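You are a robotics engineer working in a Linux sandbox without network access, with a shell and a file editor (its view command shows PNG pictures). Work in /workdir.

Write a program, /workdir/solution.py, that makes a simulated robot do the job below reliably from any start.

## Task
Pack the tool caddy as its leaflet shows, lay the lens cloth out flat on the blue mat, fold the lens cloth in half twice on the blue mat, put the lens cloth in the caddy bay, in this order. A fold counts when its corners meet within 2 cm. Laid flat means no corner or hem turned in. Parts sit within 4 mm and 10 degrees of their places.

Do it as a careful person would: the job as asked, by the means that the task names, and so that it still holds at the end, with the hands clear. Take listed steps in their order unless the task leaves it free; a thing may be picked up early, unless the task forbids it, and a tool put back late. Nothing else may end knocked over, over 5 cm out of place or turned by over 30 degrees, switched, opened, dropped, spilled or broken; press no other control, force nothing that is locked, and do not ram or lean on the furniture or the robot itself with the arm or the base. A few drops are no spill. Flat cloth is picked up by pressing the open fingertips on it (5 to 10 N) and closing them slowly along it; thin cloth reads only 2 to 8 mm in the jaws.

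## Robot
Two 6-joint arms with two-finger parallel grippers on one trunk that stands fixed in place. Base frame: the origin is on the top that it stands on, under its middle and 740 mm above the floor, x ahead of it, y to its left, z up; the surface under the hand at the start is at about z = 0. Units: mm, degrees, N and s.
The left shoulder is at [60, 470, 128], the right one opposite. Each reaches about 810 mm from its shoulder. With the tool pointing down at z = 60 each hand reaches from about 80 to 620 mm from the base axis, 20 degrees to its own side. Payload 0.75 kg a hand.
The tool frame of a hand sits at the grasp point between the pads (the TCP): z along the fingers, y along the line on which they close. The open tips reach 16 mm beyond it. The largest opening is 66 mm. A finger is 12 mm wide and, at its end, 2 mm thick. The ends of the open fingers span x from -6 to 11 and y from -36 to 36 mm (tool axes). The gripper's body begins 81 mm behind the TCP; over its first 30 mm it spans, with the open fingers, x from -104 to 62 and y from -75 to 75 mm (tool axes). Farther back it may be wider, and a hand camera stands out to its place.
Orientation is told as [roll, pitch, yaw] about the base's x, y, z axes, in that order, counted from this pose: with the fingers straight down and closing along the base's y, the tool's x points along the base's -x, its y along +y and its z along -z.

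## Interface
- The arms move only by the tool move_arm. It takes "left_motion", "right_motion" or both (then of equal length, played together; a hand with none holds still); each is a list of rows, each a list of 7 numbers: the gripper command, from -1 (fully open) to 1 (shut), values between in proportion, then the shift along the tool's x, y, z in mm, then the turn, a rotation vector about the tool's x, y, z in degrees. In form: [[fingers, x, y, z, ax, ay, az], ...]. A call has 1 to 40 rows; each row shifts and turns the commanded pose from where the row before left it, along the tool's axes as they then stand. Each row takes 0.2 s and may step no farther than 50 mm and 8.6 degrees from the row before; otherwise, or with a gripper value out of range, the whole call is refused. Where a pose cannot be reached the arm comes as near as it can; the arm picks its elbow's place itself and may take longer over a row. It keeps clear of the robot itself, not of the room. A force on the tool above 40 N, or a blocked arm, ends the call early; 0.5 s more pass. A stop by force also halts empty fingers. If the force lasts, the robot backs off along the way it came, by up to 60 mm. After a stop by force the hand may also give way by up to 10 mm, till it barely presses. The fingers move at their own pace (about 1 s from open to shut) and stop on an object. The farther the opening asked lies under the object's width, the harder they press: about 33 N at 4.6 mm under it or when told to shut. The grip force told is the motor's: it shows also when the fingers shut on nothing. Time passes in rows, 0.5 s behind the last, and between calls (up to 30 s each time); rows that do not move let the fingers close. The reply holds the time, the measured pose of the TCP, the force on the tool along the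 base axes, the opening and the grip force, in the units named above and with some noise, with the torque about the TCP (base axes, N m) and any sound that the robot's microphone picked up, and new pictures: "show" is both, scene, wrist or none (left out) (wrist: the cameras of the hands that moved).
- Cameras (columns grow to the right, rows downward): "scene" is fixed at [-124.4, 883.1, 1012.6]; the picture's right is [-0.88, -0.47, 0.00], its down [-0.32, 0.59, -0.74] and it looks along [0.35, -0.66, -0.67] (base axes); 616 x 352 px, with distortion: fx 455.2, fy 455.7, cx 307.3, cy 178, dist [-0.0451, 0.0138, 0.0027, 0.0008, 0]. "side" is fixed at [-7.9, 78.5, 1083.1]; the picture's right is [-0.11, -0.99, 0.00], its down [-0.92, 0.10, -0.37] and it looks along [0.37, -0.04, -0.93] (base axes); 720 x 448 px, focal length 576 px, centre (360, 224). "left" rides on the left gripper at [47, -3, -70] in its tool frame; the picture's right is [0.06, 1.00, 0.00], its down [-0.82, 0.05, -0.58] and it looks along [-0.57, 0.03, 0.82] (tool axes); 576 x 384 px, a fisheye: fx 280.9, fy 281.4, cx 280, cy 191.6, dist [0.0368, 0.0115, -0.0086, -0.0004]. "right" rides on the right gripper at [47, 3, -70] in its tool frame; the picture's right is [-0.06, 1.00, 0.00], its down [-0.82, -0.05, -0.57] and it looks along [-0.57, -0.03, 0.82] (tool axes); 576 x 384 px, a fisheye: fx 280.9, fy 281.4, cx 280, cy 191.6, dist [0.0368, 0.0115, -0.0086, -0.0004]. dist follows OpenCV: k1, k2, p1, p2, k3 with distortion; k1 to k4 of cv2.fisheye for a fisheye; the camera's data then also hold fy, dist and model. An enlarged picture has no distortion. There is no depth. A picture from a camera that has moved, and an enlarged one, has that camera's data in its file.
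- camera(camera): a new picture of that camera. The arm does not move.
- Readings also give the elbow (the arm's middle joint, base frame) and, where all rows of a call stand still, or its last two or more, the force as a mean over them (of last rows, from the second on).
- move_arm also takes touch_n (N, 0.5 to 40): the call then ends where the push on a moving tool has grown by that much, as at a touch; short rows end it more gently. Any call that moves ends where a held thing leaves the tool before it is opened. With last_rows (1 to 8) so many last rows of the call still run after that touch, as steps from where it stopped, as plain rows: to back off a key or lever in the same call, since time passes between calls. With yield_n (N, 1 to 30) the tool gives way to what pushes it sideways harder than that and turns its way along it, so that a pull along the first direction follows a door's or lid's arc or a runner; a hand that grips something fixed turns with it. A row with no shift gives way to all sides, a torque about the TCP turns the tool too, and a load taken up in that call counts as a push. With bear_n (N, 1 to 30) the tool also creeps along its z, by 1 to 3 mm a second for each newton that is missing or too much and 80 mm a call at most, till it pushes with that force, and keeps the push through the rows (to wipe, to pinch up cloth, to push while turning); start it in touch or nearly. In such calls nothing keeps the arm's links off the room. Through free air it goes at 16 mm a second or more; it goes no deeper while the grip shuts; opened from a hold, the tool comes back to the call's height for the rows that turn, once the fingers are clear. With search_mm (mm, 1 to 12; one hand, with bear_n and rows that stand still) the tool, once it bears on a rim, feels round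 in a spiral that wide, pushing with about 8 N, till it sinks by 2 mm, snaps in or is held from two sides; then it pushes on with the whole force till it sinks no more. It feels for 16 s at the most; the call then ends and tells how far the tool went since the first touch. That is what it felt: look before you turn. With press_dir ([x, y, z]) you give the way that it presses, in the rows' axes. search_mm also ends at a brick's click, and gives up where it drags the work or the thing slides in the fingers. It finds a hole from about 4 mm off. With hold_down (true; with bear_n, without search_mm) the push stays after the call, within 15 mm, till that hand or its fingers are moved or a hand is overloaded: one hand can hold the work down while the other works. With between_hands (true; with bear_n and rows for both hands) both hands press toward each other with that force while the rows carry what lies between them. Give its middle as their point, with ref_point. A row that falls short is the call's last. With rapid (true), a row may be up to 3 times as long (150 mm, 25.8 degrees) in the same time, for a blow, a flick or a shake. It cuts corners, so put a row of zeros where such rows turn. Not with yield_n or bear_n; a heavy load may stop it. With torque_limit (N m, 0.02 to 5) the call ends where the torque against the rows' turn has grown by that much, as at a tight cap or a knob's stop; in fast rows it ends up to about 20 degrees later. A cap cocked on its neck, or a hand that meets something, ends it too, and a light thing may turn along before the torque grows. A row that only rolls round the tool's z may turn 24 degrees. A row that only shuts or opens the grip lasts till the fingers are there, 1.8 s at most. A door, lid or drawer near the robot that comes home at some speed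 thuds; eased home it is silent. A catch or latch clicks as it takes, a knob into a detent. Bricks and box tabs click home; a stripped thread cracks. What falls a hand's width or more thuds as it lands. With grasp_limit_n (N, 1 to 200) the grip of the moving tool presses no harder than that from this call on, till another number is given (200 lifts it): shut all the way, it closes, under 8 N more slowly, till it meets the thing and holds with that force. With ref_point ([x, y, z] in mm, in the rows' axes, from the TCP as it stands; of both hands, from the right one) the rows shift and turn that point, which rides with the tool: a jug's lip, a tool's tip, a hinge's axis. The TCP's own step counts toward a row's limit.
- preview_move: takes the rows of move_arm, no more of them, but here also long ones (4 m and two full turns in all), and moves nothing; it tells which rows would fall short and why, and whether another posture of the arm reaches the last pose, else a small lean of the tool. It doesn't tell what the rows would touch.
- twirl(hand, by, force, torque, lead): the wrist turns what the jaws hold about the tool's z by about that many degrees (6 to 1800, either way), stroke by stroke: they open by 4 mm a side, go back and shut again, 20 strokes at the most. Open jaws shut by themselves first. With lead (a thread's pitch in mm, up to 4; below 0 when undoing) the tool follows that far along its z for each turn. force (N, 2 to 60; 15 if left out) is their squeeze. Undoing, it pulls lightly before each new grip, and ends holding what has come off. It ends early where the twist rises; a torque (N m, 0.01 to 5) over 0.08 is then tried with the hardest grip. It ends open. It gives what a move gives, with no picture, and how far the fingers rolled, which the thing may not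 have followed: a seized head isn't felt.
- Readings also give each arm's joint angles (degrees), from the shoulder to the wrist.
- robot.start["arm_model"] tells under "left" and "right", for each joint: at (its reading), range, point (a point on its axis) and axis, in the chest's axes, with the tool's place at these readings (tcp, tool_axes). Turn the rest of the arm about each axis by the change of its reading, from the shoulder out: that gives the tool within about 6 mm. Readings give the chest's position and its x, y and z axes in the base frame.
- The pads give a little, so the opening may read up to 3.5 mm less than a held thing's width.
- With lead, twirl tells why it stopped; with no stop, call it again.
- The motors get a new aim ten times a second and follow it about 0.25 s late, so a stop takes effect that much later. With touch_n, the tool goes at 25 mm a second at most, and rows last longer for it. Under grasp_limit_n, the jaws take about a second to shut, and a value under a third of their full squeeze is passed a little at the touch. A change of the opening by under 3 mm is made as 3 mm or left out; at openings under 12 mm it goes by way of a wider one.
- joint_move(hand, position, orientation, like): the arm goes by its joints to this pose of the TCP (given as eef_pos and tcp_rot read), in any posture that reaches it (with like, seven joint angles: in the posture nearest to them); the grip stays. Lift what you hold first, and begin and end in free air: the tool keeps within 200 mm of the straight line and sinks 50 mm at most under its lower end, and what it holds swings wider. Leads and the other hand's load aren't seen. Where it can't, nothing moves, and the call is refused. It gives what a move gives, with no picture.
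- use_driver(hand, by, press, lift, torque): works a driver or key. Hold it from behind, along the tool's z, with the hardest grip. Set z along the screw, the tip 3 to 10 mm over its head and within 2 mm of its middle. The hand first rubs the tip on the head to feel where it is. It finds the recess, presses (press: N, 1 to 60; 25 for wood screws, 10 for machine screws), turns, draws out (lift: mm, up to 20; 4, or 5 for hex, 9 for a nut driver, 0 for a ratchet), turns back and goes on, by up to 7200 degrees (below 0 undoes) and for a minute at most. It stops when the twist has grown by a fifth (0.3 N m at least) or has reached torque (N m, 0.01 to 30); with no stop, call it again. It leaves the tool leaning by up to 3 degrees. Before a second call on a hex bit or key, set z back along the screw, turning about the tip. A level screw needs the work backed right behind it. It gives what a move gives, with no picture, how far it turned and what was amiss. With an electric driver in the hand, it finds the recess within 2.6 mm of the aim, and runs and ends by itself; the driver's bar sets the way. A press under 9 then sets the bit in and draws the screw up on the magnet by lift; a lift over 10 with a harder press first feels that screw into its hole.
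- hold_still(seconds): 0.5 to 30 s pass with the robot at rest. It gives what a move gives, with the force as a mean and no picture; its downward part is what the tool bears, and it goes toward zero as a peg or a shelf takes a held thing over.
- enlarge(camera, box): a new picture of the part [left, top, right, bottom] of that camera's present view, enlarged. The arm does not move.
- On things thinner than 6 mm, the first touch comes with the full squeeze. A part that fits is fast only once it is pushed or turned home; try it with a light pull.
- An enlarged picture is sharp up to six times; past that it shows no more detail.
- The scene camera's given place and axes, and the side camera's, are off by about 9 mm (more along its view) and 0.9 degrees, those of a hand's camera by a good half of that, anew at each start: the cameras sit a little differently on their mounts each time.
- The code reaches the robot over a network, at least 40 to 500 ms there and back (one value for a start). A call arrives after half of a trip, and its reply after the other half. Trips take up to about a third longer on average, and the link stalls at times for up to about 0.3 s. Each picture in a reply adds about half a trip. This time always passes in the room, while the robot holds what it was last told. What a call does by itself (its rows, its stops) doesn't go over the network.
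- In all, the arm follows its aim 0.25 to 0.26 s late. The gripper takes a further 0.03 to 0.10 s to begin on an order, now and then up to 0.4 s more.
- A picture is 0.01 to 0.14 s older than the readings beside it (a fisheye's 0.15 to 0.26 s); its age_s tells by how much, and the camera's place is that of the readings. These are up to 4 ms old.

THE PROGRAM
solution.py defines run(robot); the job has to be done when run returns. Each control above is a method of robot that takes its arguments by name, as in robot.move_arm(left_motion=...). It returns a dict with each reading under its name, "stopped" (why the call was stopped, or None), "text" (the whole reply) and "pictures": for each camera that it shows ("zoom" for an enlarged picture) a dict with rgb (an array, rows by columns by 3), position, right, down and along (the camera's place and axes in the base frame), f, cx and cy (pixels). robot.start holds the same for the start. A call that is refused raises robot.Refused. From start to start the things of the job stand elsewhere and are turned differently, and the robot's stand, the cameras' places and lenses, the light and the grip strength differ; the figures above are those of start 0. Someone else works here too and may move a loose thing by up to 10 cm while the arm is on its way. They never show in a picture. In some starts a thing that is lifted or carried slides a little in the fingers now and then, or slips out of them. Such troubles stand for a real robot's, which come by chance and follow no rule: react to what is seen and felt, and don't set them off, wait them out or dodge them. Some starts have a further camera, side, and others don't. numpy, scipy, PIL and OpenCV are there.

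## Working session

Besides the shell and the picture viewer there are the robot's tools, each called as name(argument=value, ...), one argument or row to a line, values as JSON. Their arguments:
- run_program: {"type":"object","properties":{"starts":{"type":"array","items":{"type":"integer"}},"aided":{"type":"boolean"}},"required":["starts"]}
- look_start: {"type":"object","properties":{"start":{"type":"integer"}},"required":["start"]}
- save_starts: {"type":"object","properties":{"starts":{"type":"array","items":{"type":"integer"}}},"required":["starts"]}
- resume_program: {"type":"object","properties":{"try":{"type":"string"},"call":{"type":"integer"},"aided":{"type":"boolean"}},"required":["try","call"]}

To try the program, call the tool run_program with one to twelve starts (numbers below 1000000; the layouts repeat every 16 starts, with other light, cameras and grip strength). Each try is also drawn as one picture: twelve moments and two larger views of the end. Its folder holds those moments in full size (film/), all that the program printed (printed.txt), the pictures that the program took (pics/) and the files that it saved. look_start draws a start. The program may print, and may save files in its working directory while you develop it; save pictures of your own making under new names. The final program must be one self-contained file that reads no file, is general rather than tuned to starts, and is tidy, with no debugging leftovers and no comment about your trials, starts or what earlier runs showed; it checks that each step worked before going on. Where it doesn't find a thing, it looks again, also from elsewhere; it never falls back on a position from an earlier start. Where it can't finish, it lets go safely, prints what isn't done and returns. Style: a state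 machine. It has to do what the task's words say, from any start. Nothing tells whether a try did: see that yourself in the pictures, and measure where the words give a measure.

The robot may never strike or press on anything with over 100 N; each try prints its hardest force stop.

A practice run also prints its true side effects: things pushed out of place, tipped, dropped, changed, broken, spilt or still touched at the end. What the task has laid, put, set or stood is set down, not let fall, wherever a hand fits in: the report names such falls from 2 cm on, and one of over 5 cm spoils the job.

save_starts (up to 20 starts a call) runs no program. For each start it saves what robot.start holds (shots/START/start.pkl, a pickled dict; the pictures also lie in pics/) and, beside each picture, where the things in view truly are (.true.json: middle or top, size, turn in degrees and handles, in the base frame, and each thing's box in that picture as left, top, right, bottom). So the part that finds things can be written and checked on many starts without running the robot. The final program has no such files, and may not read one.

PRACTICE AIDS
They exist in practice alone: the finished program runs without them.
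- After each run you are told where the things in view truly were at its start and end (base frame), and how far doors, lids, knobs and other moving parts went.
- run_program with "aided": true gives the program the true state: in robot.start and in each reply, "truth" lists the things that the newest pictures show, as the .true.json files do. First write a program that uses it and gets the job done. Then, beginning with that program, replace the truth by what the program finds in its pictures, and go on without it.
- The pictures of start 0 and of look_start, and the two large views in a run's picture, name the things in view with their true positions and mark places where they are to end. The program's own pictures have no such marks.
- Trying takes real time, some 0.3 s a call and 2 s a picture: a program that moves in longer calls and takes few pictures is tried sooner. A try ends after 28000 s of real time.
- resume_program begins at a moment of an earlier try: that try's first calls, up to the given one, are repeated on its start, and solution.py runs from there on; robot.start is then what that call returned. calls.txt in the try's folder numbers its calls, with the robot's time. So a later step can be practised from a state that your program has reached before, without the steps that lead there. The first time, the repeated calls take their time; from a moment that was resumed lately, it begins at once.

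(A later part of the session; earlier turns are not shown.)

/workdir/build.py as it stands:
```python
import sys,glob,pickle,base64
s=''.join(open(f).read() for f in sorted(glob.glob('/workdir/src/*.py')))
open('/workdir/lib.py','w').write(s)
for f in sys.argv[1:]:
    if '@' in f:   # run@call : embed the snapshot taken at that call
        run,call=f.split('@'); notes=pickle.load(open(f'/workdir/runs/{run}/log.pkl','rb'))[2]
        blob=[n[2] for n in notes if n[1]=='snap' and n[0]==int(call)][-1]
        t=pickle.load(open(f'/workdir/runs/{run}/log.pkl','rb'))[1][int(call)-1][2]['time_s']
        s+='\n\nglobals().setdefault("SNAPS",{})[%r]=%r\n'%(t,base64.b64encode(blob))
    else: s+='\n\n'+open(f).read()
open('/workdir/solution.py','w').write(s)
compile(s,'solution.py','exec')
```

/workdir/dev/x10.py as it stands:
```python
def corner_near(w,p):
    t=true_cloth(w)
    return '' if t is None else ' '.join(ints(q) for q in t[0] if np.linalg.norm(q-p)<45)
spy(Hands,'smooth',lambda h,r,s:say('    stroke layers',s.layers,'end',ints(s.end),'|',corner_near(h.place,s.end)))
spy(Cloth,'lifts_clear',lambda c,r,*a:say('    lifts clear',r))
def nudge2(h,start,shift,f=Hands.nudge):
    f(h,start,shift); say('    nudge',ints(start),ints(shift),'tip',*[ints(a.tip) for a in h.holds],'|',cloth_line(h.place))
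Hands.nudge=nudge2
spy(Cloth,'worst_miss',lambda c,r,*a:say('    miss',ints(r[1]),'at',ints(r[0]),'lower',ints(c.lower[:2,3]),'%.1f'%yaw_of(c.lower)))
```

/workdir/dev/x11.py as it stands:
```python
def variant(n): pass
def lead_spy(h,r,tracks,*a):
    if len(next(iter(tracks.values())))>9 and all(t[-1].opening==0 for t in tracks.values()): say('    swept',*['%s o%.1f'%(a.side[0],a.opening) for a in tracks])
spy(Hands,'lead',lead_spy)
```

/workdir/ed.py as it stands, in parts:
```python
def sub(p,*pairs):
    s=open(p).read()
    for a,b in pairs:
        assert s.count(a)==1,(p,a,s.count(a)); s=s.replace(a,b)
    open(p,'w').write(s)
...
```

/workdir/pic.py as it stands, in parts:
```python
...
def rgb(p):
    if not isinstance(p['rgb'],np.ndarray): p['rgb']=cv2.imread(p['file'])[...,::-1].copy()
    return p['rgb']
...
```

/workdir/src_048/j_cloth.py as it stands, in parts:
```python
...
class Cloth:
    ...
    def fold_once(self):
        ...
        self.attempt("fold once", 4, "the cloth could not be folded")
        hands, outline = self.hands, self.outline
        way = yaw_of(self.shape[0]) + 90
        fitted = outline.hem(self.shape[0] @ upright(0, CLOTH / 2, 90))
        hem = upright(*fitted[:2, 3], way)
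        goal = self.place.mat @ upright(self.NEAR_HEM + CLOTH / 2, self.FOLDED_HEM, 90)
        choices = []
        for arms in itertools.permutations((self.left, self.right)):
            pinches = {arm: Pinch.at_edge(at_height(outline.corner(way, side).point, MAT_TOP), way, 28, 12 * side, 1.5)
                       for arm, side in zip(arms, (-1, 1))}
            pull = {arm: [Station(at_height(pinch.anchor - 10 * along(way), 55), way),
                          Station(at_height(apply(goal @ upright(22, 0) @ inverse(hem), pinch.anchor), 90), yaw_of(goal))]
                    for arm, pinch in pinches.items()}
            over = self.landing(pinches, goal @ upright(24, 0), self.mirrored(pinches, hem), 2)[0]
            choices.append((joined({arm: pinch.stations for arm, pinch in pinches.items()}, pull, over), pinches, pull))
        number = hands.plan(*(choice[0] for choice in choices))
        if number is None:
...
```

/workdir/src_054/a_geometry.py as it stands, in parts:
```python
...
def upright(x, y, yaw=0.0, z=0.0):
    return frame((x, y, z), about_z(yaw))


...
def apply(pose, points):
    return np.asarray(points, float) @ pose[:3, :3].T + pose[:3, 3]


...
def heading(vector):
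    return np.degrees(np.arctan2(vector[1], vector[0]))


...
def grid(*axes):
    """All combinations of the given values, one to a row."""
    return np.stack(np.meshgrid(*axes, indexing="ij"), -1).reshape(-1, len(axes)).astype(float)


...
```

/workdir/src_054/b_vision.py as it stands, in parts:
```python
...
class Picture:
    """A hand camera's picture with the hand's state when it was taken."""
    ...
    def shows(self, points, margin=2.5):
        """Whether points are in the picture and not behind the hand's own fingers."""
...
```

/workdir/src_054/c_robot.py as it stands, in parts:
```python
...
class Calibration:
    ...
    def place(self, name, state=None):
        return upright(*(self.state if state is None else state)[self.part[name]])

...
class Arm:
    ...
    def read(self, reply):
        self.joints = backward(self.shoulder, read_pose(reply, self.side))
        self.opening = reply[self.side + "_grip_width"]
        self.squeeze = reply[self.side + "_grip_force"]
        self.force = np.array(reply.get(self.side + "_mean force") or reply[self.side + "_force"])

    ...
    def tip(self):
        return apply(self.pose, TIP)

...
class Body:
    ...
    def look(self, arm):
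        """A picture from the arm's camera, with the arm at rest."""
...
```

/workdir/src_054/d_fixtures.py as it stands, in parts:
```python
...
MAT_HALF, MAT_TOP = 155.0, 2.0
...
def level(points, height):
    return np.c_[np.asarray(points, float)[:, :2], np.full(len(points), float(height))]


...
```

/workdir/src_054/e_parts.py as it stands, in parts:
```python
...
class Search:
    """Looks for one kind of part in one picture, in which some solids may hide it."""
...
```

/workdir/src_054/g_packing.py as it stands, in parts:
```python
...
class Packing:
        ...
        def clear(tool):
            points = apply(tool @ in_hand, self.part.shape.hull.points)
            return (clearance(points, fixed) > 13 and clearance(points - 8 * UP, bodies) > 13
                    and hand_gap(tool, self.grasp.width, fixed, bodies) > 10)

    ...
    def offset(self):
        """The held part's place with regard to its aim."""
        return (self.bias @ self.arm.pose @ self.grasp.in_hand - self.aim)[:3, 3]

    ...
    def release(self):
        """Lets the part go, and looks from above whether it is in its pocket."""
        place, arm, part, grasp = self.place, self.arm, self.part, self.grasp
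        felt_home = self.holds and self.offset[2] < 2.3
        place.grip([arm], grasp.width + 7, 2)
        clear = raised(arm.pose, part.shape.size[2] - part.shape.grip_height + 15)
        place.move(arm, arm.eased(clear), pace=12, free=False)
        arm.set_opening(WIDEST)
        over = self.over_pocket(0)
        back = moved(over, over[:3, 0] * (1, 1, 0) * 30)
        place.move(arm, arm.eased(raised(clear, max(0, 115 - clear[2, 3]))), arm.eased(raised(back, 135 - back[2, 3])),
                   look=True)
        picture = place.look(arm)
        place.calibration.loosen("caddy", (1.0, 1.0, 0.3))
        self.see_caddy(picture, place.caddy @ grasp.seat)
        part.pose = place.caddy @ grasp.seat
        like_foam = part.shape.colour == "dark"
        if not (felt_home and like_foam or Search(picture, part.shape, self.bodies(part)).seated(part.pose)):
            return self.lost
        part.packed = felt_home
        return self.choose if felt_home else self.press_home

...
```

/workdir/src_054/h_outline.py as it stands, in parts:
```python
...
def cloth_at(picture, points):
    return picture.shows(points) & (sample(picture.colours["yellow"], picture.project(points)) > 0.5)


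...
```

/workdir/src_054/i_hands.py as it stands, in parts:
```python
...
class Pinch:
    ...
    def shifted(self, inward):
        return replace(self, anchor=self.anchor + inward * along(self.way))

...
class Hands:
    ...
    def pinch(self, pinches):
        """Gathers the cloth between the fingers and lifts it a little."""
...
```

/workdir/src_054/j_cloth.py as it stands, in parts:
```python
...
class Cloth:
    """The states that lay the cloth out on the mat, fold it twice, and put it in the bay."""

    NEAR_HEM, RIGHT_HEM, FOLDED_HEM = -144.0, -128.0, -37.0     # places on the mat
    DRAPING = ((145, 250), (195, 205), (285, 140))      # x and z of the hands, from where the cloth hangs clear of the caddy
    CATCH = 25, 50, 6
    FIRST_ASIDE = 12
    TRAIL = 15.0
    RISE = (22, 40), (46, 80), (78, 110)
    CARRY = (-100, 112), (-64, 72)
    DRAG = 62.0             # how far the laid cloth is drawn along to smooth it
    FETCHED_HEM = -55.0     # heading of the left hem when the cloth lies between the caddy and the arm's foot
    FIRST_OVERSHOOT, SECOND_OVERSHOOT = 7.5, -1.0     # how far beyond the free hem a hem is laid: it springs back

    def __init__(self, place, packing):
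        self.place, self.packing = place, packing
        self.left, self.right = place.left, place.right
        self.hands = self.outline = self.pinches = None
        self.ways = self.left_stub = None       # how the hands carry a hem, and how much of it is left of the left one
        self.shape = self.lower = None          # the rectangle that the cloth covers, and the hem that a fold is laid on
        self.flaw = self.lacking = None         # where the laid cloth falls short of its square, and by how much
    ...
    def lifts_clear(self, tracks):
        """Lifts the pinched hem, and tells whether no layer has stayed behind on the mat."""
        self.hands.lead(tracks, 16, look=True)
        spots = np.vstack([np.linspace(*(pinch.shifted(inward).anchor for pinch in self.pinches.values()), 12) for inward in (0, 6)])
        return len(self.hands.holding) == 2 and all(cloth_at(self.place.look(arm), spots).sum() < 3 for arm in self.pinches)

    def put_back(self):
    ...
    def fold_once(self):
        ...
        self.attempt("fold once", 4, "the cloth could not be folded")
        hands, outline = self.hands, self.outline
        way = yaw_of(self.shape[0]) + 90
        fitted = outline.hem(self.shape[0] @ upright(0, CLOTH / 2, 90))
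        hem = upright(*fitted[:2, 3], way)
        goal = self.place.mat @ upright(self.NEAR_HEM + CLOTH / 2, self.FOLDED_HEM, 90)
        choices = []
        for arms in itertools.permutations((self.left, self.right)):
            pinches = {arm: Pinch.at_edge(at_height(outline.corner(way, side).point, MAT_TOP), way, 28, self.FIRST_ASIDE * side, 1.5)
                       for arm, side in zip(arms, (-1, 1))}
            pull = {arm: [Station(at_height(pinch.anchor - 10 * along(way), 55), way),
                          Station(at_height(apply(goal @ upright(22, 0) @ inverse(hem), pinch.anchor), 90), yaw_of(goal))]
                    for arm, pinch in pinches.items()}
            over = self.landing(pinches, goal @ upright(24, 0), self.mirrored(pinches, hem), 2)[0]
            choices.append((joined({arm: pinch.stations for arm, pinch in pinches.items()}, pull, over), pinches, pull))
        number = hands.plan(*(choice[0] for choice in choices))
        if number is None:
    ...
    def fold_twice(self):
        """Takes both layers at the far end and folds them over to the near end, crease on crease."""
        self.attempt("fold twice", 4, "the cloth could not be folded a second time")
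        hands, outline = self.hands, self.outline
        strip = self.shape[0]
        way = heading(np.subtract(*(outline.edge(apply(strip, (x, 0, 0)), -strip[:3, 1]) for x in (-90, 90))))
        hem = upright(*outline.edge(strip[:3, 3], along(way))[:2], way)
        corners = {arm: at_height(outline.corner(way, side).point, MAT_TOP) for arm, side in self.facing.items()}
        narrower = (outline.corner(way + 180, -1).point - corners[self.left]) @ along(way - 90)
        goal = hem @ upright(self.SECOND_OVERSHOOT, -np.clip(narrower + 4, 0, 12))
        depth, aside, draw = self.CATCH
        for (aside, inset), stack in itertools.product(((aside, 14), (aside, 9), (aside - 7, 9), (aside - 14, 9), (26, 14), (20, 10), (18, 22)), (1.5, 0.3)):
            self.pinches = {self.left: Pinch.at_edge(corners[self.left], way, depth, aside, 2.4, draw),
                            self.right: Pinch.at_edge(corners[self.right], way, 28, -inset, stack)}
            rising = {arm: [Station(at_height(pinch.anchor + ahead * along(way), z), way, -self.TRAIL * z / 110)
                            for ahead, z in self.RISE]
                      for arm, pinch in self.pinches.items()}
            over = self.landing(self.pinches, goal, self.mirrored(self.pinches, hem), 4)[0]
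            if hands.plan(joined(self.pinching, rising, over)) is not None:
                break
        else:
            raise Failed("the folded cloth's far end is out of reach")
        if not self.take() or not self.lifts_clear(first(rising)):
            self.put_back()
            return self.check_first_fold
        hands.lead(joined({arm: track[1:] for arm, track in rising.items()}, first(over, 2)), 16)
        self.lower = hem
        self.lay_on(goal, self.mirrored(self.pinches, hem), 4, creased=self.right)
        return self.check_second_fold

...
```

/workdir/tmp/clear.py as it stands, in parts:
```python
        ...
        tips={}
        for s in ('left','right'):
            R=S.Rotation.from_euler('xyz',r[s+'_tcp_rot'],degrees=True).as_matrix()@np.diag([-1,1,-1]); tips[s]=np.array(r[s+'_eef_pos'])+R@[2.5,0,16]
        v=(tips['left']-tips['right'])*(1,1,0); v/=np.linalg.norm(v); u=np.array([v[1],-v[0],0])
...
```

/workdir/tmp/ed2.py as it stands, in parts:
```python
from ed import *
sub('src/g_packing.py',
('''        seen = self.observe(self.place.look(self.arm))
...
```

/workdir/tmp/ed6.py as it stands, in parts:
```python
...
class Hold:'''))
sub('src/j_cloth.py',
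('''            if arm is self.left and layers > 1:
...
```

View /workdir/tmp/a.png

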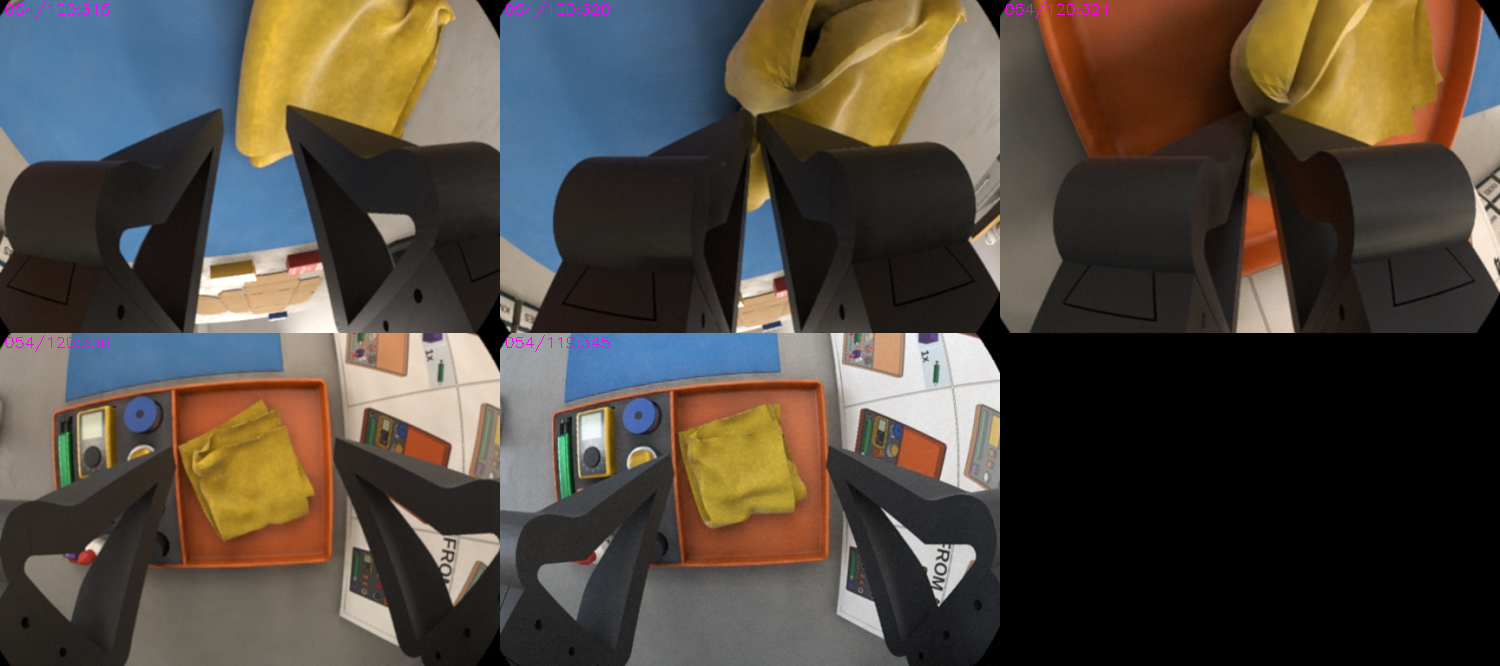

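```bash
cd /workdir; grep -n "Pinch.at_edge(at_height(spine" src_04?/j_cloth.py | cut -c1-170; for d in runs/04[678]* runs/054*; do grep -q ">> check_bay" $d/say.txt || continue; echo -n "${d:5:3} ${d: -2} "; grep -v why $d/say.txt | awk '/>> stow/{f=1} />> check_bay/{f=0} f' | grep -E "plan|pinch|lead r" | sed -E 's/.*plan . \[(.*)\]/\1/; s/.*pinch r at.* (G.*)/\1/; s/.*lead r [-0-9,]* (o[0-9.]*).*top ([0-9]*)/\1 t\2/' | tr '\n' ' ' | cut -c1-80 | tr -d '\n'; python3 res.py ${d:5:3} | grep "^${d: -2} " | sed -E 's/.*F2/ F2/; s/ \| n.*//' ; done
```

```text
src_046/j_cloth.py:432:        pinch = Pinch.at_edge(at_height(spine, MAT_TOP), way, 16, 0, 2.5)
src_047/j_cloth.py:436:        pinch = Pinch.at_edge(at_height(spine, MAT_TOP), way, 18 + 2 * self.tries["stow"], 0, 2.5)
src_048/j_cloth.py:444:        pinch = Pinch.at_edge(at_height(spine, MAT_TOP), way, 12 + 4 * self.tries["stow"], 0, 2.5, self.STOW_DRAW)
046 68 ('r', -1, 16) o27.9 t28 o1.7 t33 G16 o1.7 o1.7 t41 ('r', -1, -4) o0.0 t32  F2 z7 7,-9,5 20,-6,3 4,-11,19 (20/23) | bay z13 1,-11,13 14,-24,8 -32,-6,24 (49/51)
046 69 ('r', -1, 28) o27.9 t24 o0.0 t26 G16 o0.0 o27.9 t26 o1.7 t32 G20 o1.7 o1.7 t38 [ F2 z3 4,-5,13 1,-4,14 -8,-12,9 (14/15) | bay z9 2,-11,22 4,-15,17 -23,-8,14 (27/28)
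046 70 ('r', -1, 0) o28.1 t27 o3.3 t34 G16 o3.3 o3.3 t35 ('r', -1, 0) o0.0 t31  F2 z3 4,-7,6 10,7,2 9,-16,12 (23/25) | bay z10 0,-9,14 8,3,10 -1,-23,17 (27/28)
046 71 ('r', -1, 12) o27.9 t25 o3.6 t32 G16 o3.6 o3.6 t35 [355]   plan None False [355] F2 z3 -11,-7,4 12,13,4 9,-12,15 (30/30) | bay z8 -11,-3,10 7,13,9 -7,-8,22 (25/28)
046 72 ('r', -1, 12) o28.6 t32 o0.0 t30 G16 o0.0 o28.1 t31 o0.0 t26 G20 o0.0 o31.9 t28  F2 z3 6,-6,8 16,10,4 6,-9,11 (21/22) | bay z8 5,-10,16 19,-4,15 -18,-20,16 (40/40)
046 74 ('r', -1, 0) o28.1 t27 o5.5 t29 G16 o5.5 o5.2 t32 ('r', -1, 0) o0.0 t31  F2 z4 -4,-7,4 3,7,5 -3,-2,21 (15/19) | bay z12 -4,-8,10 4,2,13 -6,-6,27 (12/18)
046 75 ('r', -1, 12) o27.9 t28 o3.3 t27 G16 o3.3 o3.3 t33 [345]   plan None False [345] F2 z4 12,-7,5 11,9,4 3,-21,21 (31/35) | bay z10 1,-8,10 1,10,9 -8,-19,27 (30/35)
046 76 ('r', -1, 8) o27.9 t26 o4.0 t29 G16 o4.0 o3.5 t32 [367]   plan None False [367]  F2 z3 -8,-1,4 19,-5,8 4,7,10 (27/27) | bay z8 -5,-1,9 5,-4,14 -3,11,14 (17/17)
046 77 ('r', -1, 12) o28.2 t36 o1.6 t34 G16 o1.6 o0.0 t34 [411]   plan None False [411] F2 z5 -20,8,5 6,7,19 -10,-12,9 (26/29) | bay z7 9,26,8 -4,2,19 -20,34,10 (39/39)
046 78 ('r', -1, 16) o27.5 t27 o2.6 t30 G16 o2.6 o2.6 t34 ('r', -1, -4) o0.0 t30  F2 z3 6,-4,5 -10,-25,5 -3,6,25 (31/37) | bay z8 7,-5,15 -10,-25,10 -10,2,30 (27/33)
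046 79 ('r', -1, 16) o28.0 t30 o3.4 t30 G16 o3.4 o3.5 t35 [334]   plan None False [334] F2 z3 7,0,4 13,12,9 5,-3,9 (17/18) | bay z8 -2,0,9 7,11,14 0,-2,14 (14/15)
047 80 ('r', -1, 24) o31.9 t29 o3.4 t33 G20 o3.4 o3.4 t39  F2 z5 4,-10,4 13,-5,12 5,-5,15 (13/15) | end z11 0,-11,10 9,-8,19 2,-6,23 (12/14)
047 81 ('r', -1, 0) o31.8 t33 o2.6 t37 G20 o2.6 o2.6 t36  F2 z7 -2,-9,5 3,2,7 -3,-8,22 (12/19) | end z18 -4,-9,14 6,-5,13 -4,-16,26 (16/19)
047 82 ('r', -1, 0) o32.4 t35 o3.2 t34 G20 o3.2 o3.2 t42  F2 z3 1,-8,8 8,-9,13 -8,-41,5 (41/41) | end z8 -3,-11,18 8,-20,22 -13,-49,13 (50/50)
047 84 ('r', -1, 12) o31.6 t25 o3.4 t34 G20 o3.4 o3.5 t33  F2 z3 5,-10,5 10,-10,8 5,-15,11 (15/17) | end z8 -7,-10,10 -11,-3,12 -19,-3,17 (19/21)
047 85 ('r', -1, 36) o32.1 t31 o1.9 t34 G20 o1.9 ('r', -1, 32) o34.6 t27 o1.9 t32 G22 o F2 z4 1,3,11 8,-6,16 -10,-9,15 (18/18) | end z9 1,3,17 8,-7,23 -45,16,17 (57/58)
047 86 ('r', -1, 0) o31.4 t30 o6.8 t34 G20 o6.8 o2.8 t38  F2 z5 -5,-6,5 11,-7,10 -7,-26,25 (26/33) | end z13 -13,-6,14 0,-4,17 -27,-17,31 (31/36)
047 87 ('r', -1, 16) o32.4 t27 o1.6 t37 G20 o1.6 ('r', -1, 12) o34.7 t31 o1.8 t34 G22 o F2 z6 11,-10,3 13,-8,3 5,-20,17 (20/23) | end z11 0,-6,11 -5,1,9 -34,-5,21 (34/35)
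047 88 ('r', -1, 8) o32.0 t26 o2.7 t29 G20 o2.7 o2.7 t32  F2 z7 -6,-4,7 9,-2,6 11,-17,22 (21/26) | end z11 -10,-7,15 3,-7,21 -5,-12,27 (13/20)
047 90 ('r', -1, 0) o31.6 t29 o2.0 t26 G20 o2.0 ('r', -1, 0) o34.8 t28 o2.0 t39 G22 o2. F2 z7 13,-15,10 14,-15,17 -8,-21,13 (22/23) | end z13 22,-16,16 19,-21,20 -17,-23,14 (39/39)
047 91 ('r', -1, 8) o31.9 t29 o1.9 t31 G20 o1.9 ('r', -1, 8) o34.8 t28 o2.4 t40 G22 o2. F2 z8 -8,-2,7 1,11,8 -6,12,11 (15/15) | end z13 -10,-6,11 4,2,14 -3,6,15 (16/16)
048 01 ('r', -1, 24) o25.4 t27 o1.6 t31 G16 o1.6 o1.6 t44  F2 z3 11,5,10 2,19,6 -10,13,20 (22/24) | end z11 10,-2,16 8,14,11 -9,9,25 (21/23)
048 02 ('r', -1, 0) o25.0 t25 o2.0 t33 G16 o2.0 o1.8 t41  F2 z3 1,0,4 10,4,3 -7,2,9 (17/18) | end z10 4,-6,11 15,-4,8 -3,-4,15 (18/19)
048 03 ('r', -1, 8) o25.5 t31 o2.7 t46 G16 o2.7 o2.7 t50  F2 z6 2,-4,6 4,0,10 8,-16,18 (17/21) | end z10 2,-7,11 9,-2,17 7,-8,24 (10/17)
048 16 ('r', -1, 12) o25.3 t34 o1.5 t41 G16 o1.5 o1.5 t41  F2 z5 1,-7,5 18,-9,4 -5,-1,22 (24/30) | end z9 -1,-11,10 13,-23,10 -20,1,22 (40/42)
048 92 ('r', -1, 8) o25.1 t29 o2.7 t36 G16 o2.7 o2.7 t42  F2 z6 3,0,7 8,1,15 -1,-8,17 (12/13) | end z12 4,-4,12 11,-6,20 3,-11,22 (12/15)
048 93 ('r', -1, 4) o25.6 t40 o4.7 t40 G16 o4.7 o2.2 t36  F2 z6 -4,-9,4 -18,-2,10 -2,-25,26 (28/32) | end z9 -4,-10,9 55,4,17 49,-12,18 (60/61)
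048 95 ('r', -1, 8) o25.2 t22 o4.1 t27 G16 o4.1 o3.9 t29  F2 z3 -7,19,6 21,15,3 13,22,14 (28/28) | end z8 -5,18,9 29,14,16 17,28,10 (34/34)
048 96 ('r', -1, 24) o24.8 t31 o1.6 t30 G16 o1.6 o1.6 t36  F2 z3 16,6,3 -7,14,9 -10,2,21 (26/31) | end z8 18,-2,11 -1,9,14 -15,5,26 (33/36)
048 97 ('r', -1, 0) o24.5 t34 o2.2 t35 G16 o2.2 o2.2 t37  F2 z2 7,-1,3 32,3,1 12,17,14 (32/32) | end z8 13,-6,8 43,-1,9 25,12,21 (43/43)
048 98 ('r', -1, 0) o25.4 t23 o1.6 t39 G16 o1.6 o0.9 t33  F2 z3 -7,1,6 3,6,13 -13,5,20 (16/21) | end z8 -3,-5,12 8,-4,20 -12,3,24 (21/21)
048 99 ('r', -1, 12) o25.2 t36 o1.7 t32 G16 o1.7 o1.7 t41  F2 z3 -1,3,3 8,11,9 -11,5,11 (19/20) | end z8 1,0,9 12,5,17 -4,6,15 (16/16)
054 19 ('r', -1, 8) o25.1 t29 o1.2 t41 G16 o1.2 o0.9 t42  F2 z7 3,-7,12 1,-18,6 -12,-11,16 (18/18) | end z12 -1,-12,20 -6,-26,11 -21,-6,23 (26/27)
054 20 ('r', -1, 12) o25.2 t30 o1.8 t52 G16 o1.8 o1.8 t57  F2 z6 11,-1,9 -2,4,16 -9,2,19 (20/22) | end z14 10,-19,16 -6,-7,22 -23,6,24 (41/42)
054 21 ('r', -1, 12) o25.0 t34 o2.2 t38 G16 o2.2 o2.2 t48  F2 z4 -6,-6,11 -1,0,13 -36,-20,34 (41/50) | end z11 -9,-6,15 -3,-7,20 -32,-14,37 (34/43)
054 22 ('r', -1, 0) o24.5 t25 o1.8 t32 G16 o1.8 o1.8 t31  F2 z3 8,-4,10 4,8,15 -12,2,14 (20/21) | end z8 4,-6,12 4,4,19 -9,-1,18 (13/15)
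054 25 ('r', -1, 16) o25.4 t29 o3.0 t30 G16 o3.0 o2.6 t49  F2 z3 5,-3,10 -1,-3,13 -16,-20,18 (27/29) | end z8 4,-5,15 -1,-8,16 -14,-20,23 (24/28)
054 27 ('r', -1, 12) o25.1 t28 o2.1 t35 G16 o2.1 o2.1 t43  F2 z3 9,3,9 12,11,5 -4,-6,22 (23/28) | end z8 5,4,13 12,10,13 -7,-5,27 (24/27)
```

```bash
cd /workdir; grep -n -E "CADDY_HALF|BAY_MIDDLE|BAY_HALF|WALL|^LAYER" src/d_fixtures.py src/h_outline.py | head -8
```

```text
src/d_fixtures.py:7:CADDY_HALF = np.array([178.0, 106.0])
src/d_fixtures.py:8:BAY_MIDDLE, BAY_HALF, BAY_FLOOR = np.array([90.0, 0.0]), np.array([82.0, 100.0]), 7.0
src/d_fixtures.py:93:    rim, normals = rectangle(CADDY_HALF - 2, 14.0)
src/d_fixtures.py:96:             (level(grid(span(60, 30), span(80, 40)) + BAY_MIDDLE, BAY_FLOOR), orange, 1.0),
src/d_fixtures.py:197:        body = Solid(apply(caddy, grid(*zip(-CADDY_HALF, CADDY_HALF), (0, RIM_TOP))), spacing=500)
```

```bash
cd /workdir; PYTHONPATH=.:$PYTHONPATH python3 - <<'F'
from ed import sub
sub('src/j_cloth.py',("    CATCH = 25, 50, 6\n    FIRST_ASIDE = 12\n","    CATCH = 28, 50, 10\n"),
("FIRST_OVERSHOOT, SECOND_OVERSHOOT = 7.5, -1.0","FIRST_OVERSHOOT, SECOND_OVERSHOOT = 7.5, 6.0"),
("MAT_TOP), way, 28, self.FIRST_ASIDE * side, 1.5)","MAT_TOP), way, 28, 12 * side, 1.5)"),
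("-np.clip(narrower + 4, 0, 12)","-np.clip(narrower + 7, 2, 14)"),
("""        spots = np.vstack([np.linspace(*(pinch.shifted(inward).anchor for pinch in self.pinches.values()), 12) for inward in (0, 6)])
        return len(self.hands.holding) == 2 and all(cloth_at(self.place.look(arm), spots).sum() < 3 for arm in self.pinches)
""","""        under = upright(*self.left.tip[:2], self.pinches[self.left].way, MAT_TOP)
        behind = apply(under, level(grid((-17, -19, -21), (11, 15, 19)), 0))
        return len(self.hands.holding) == 2 and cloth_at(self.place.look(self.left), behind).mean() < 0.5
"""))
sub('src/g_packing.py',("        felt_home = self.holds and self.offset[2] < 2.3\n","        felt_home, arrived = self.holds and self.offset[2] < 2.3, np.hypot(*self.offset[:2]) < 15\n"),
("        if not (felt_home and like_foam or Search(","        if not arrived or not (felt_home and like_foam or Search("))
F
grep -n "def upright" -A4 src/a_geometry.py; grep -n "def tip" -A4 src/c_robot.py; grep -n "^TIP" src/*.py; grep -n "def shows" -A10 src/b_vision.py; ./dry2.sh "pass"; grep -c "lifts clear True" tmp/dry[017].txt
```

```text
58:def upright(x, y, yaw=0.0, z=0.0):
59-    return frame((x, y, z), about_z(yaw))
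60-
61-
62-def levelled(pose, z=0.0):
243:    def tip(self):
244-        return apply(self.pose, TIP)
245-
246-    @property
247-    def solids(self):
src/c_robot.py:12:TIP = np.array([3.9, 0.0, 15.0])
src/c_robot.py:13:TIP_NEAR, TIP_FAR = np.array([8.86, 1.62, 15.0]), np.array([-1.03, -0.1, 15.0])
99:    def shows(self, points, margin=2.5):
100-        """Whether points are in the picture and not behind the hand's own fingers."""
101-        points = np.asarray(points, float)
102-        seen = self.within(self.project(points))
103-        to_tool = inverse(self.tool)
104-        eye, local = apply(to_tool, self.camera[:3, 3]), apply(to_tool, points[seen])
105-        free = np.ones(len(local), bool)
106-        for sign in (-1, 1):
107-            flip, shift = np.array([1, sign, 1]), np.array([0, self.opening / 2, 0])
108-            for solid in FINGER:
109-                free &= ~solid.hides(eye * flip - shift, local * flip - shift, margin)
[('l', -1, 0), ('r', -1, 4)]  -12  12 [('l', -1, -24), ('r', 1, -24)]  50  -14 
 -12  12 [('l', -1, -28), ('r', -1, 32)]  50  -14 
 -12  12 [('l', -1, -24), ('r', 1, -24)]  50  -14 
tmp/dry0.txt:1
tmp/dry1.txt:1
tmp/dry7.txt:1
```

```bash
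cd /workdir; sed -i 's/grid((-17, -19, -21), (11, 15, 19))/grid((-16, -18, -20), (14, 18, 22))/' src/j_cloth.py; python3 - <<'F'
s=open('tmp/clear.py').read()
s=s[:s.index("        for s in ('left','right'):\n            p=")]+'''        p=r['pictures']['left']; pic.rgb(p); cam=np.eye(4); cam[:3,:3]=np.c_[p['right'],p['down'],p['along']]; cam[:3,3]=p['position']
        T=np.eye(4); T[:3,:3]=S.Rotation.from_euler('xyz',r['left_tcp_rot'],degrees=True).as_matrix()@np.diag([-1,1,-1]); T[:3,3]=r['left_eef_pos']
        P=S.Picture(p,'left',None,r['left_grip_width'],T,cam); tip=S.apply(T,S.TIP)
        way=S.heading(-T[:3,1]*np.sign(T[0,1]))
        pts=S.apply(S.upright(*tip[:2],way,tip[2]-39),S.level(S.grid((-16,-18,-20),(14,18,22)),0))
        print('MISS' if up[1,2]<27 else 'ok',int(S.cloth_at(P,pts).sum()),int(P.shows(pts).sum()),end='; ')
'''
open('tmp/clear2.py','w').write(s)
F
python3 build.py; python3 tmp/clear2.py 047 048 054 | tr ';' '\n' | sed 's/^ //' | sort | uniq -c | tr '\n' ';'
```

```text
      2 MISS 8 9;     12 MISS 9 9;     39 ok 0 9;      2 ok 1 9;      1 ok 2 9;
```

```bash
cd /workdir; grep -B2 -h "stopped" runs/054_start{118,124}/say.txt | grep -v why | cut -c1-170; python3 build.py dev/log.py dev/why.py dev/full.py dev/x10.py dev/x11.py; python3 dryp.py 9 | tail -1
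```

```text
[60] take tip cleaner  t=200 cpu=0.1
[60] feel tip cleaner  t=200 cpu=0.1
[61]   call move_arm stopped: stopped in row 12 (right hand): the held thing left the tool; the commanded pose is now th
--
[207]     fitted [-2.5 -0.2] G28 aside 12
[210]     press l F-8,13,14 off [ 2.7 -0.5  0.5] tilt [0.  0.5] r F-1,1,16 off [0.7 0.3 1.5] tilt [ 0.3 -0. ]
[211]   call move_arm stopped: stopped in row 7 (left hand): the force on the tool passed its limit at 40 N (the readings
--
[209]     fitted [-1.3  1.8] G28 aside 12
[212]     press l F-3,6,20 off [ 0.4 -0.3  0.2] tilt [ 0.  -0.2] r F-1,-5,12 off [ 0.9 -0.2  1.5] tilt [ 0.3 -0.3]
[213]   call move_arm stopped: stopped in row 5 (left hand): the force on the tool passed its limit at 43 N (the readings
{'solder spool': 2, 'left battery': 2} 338
```

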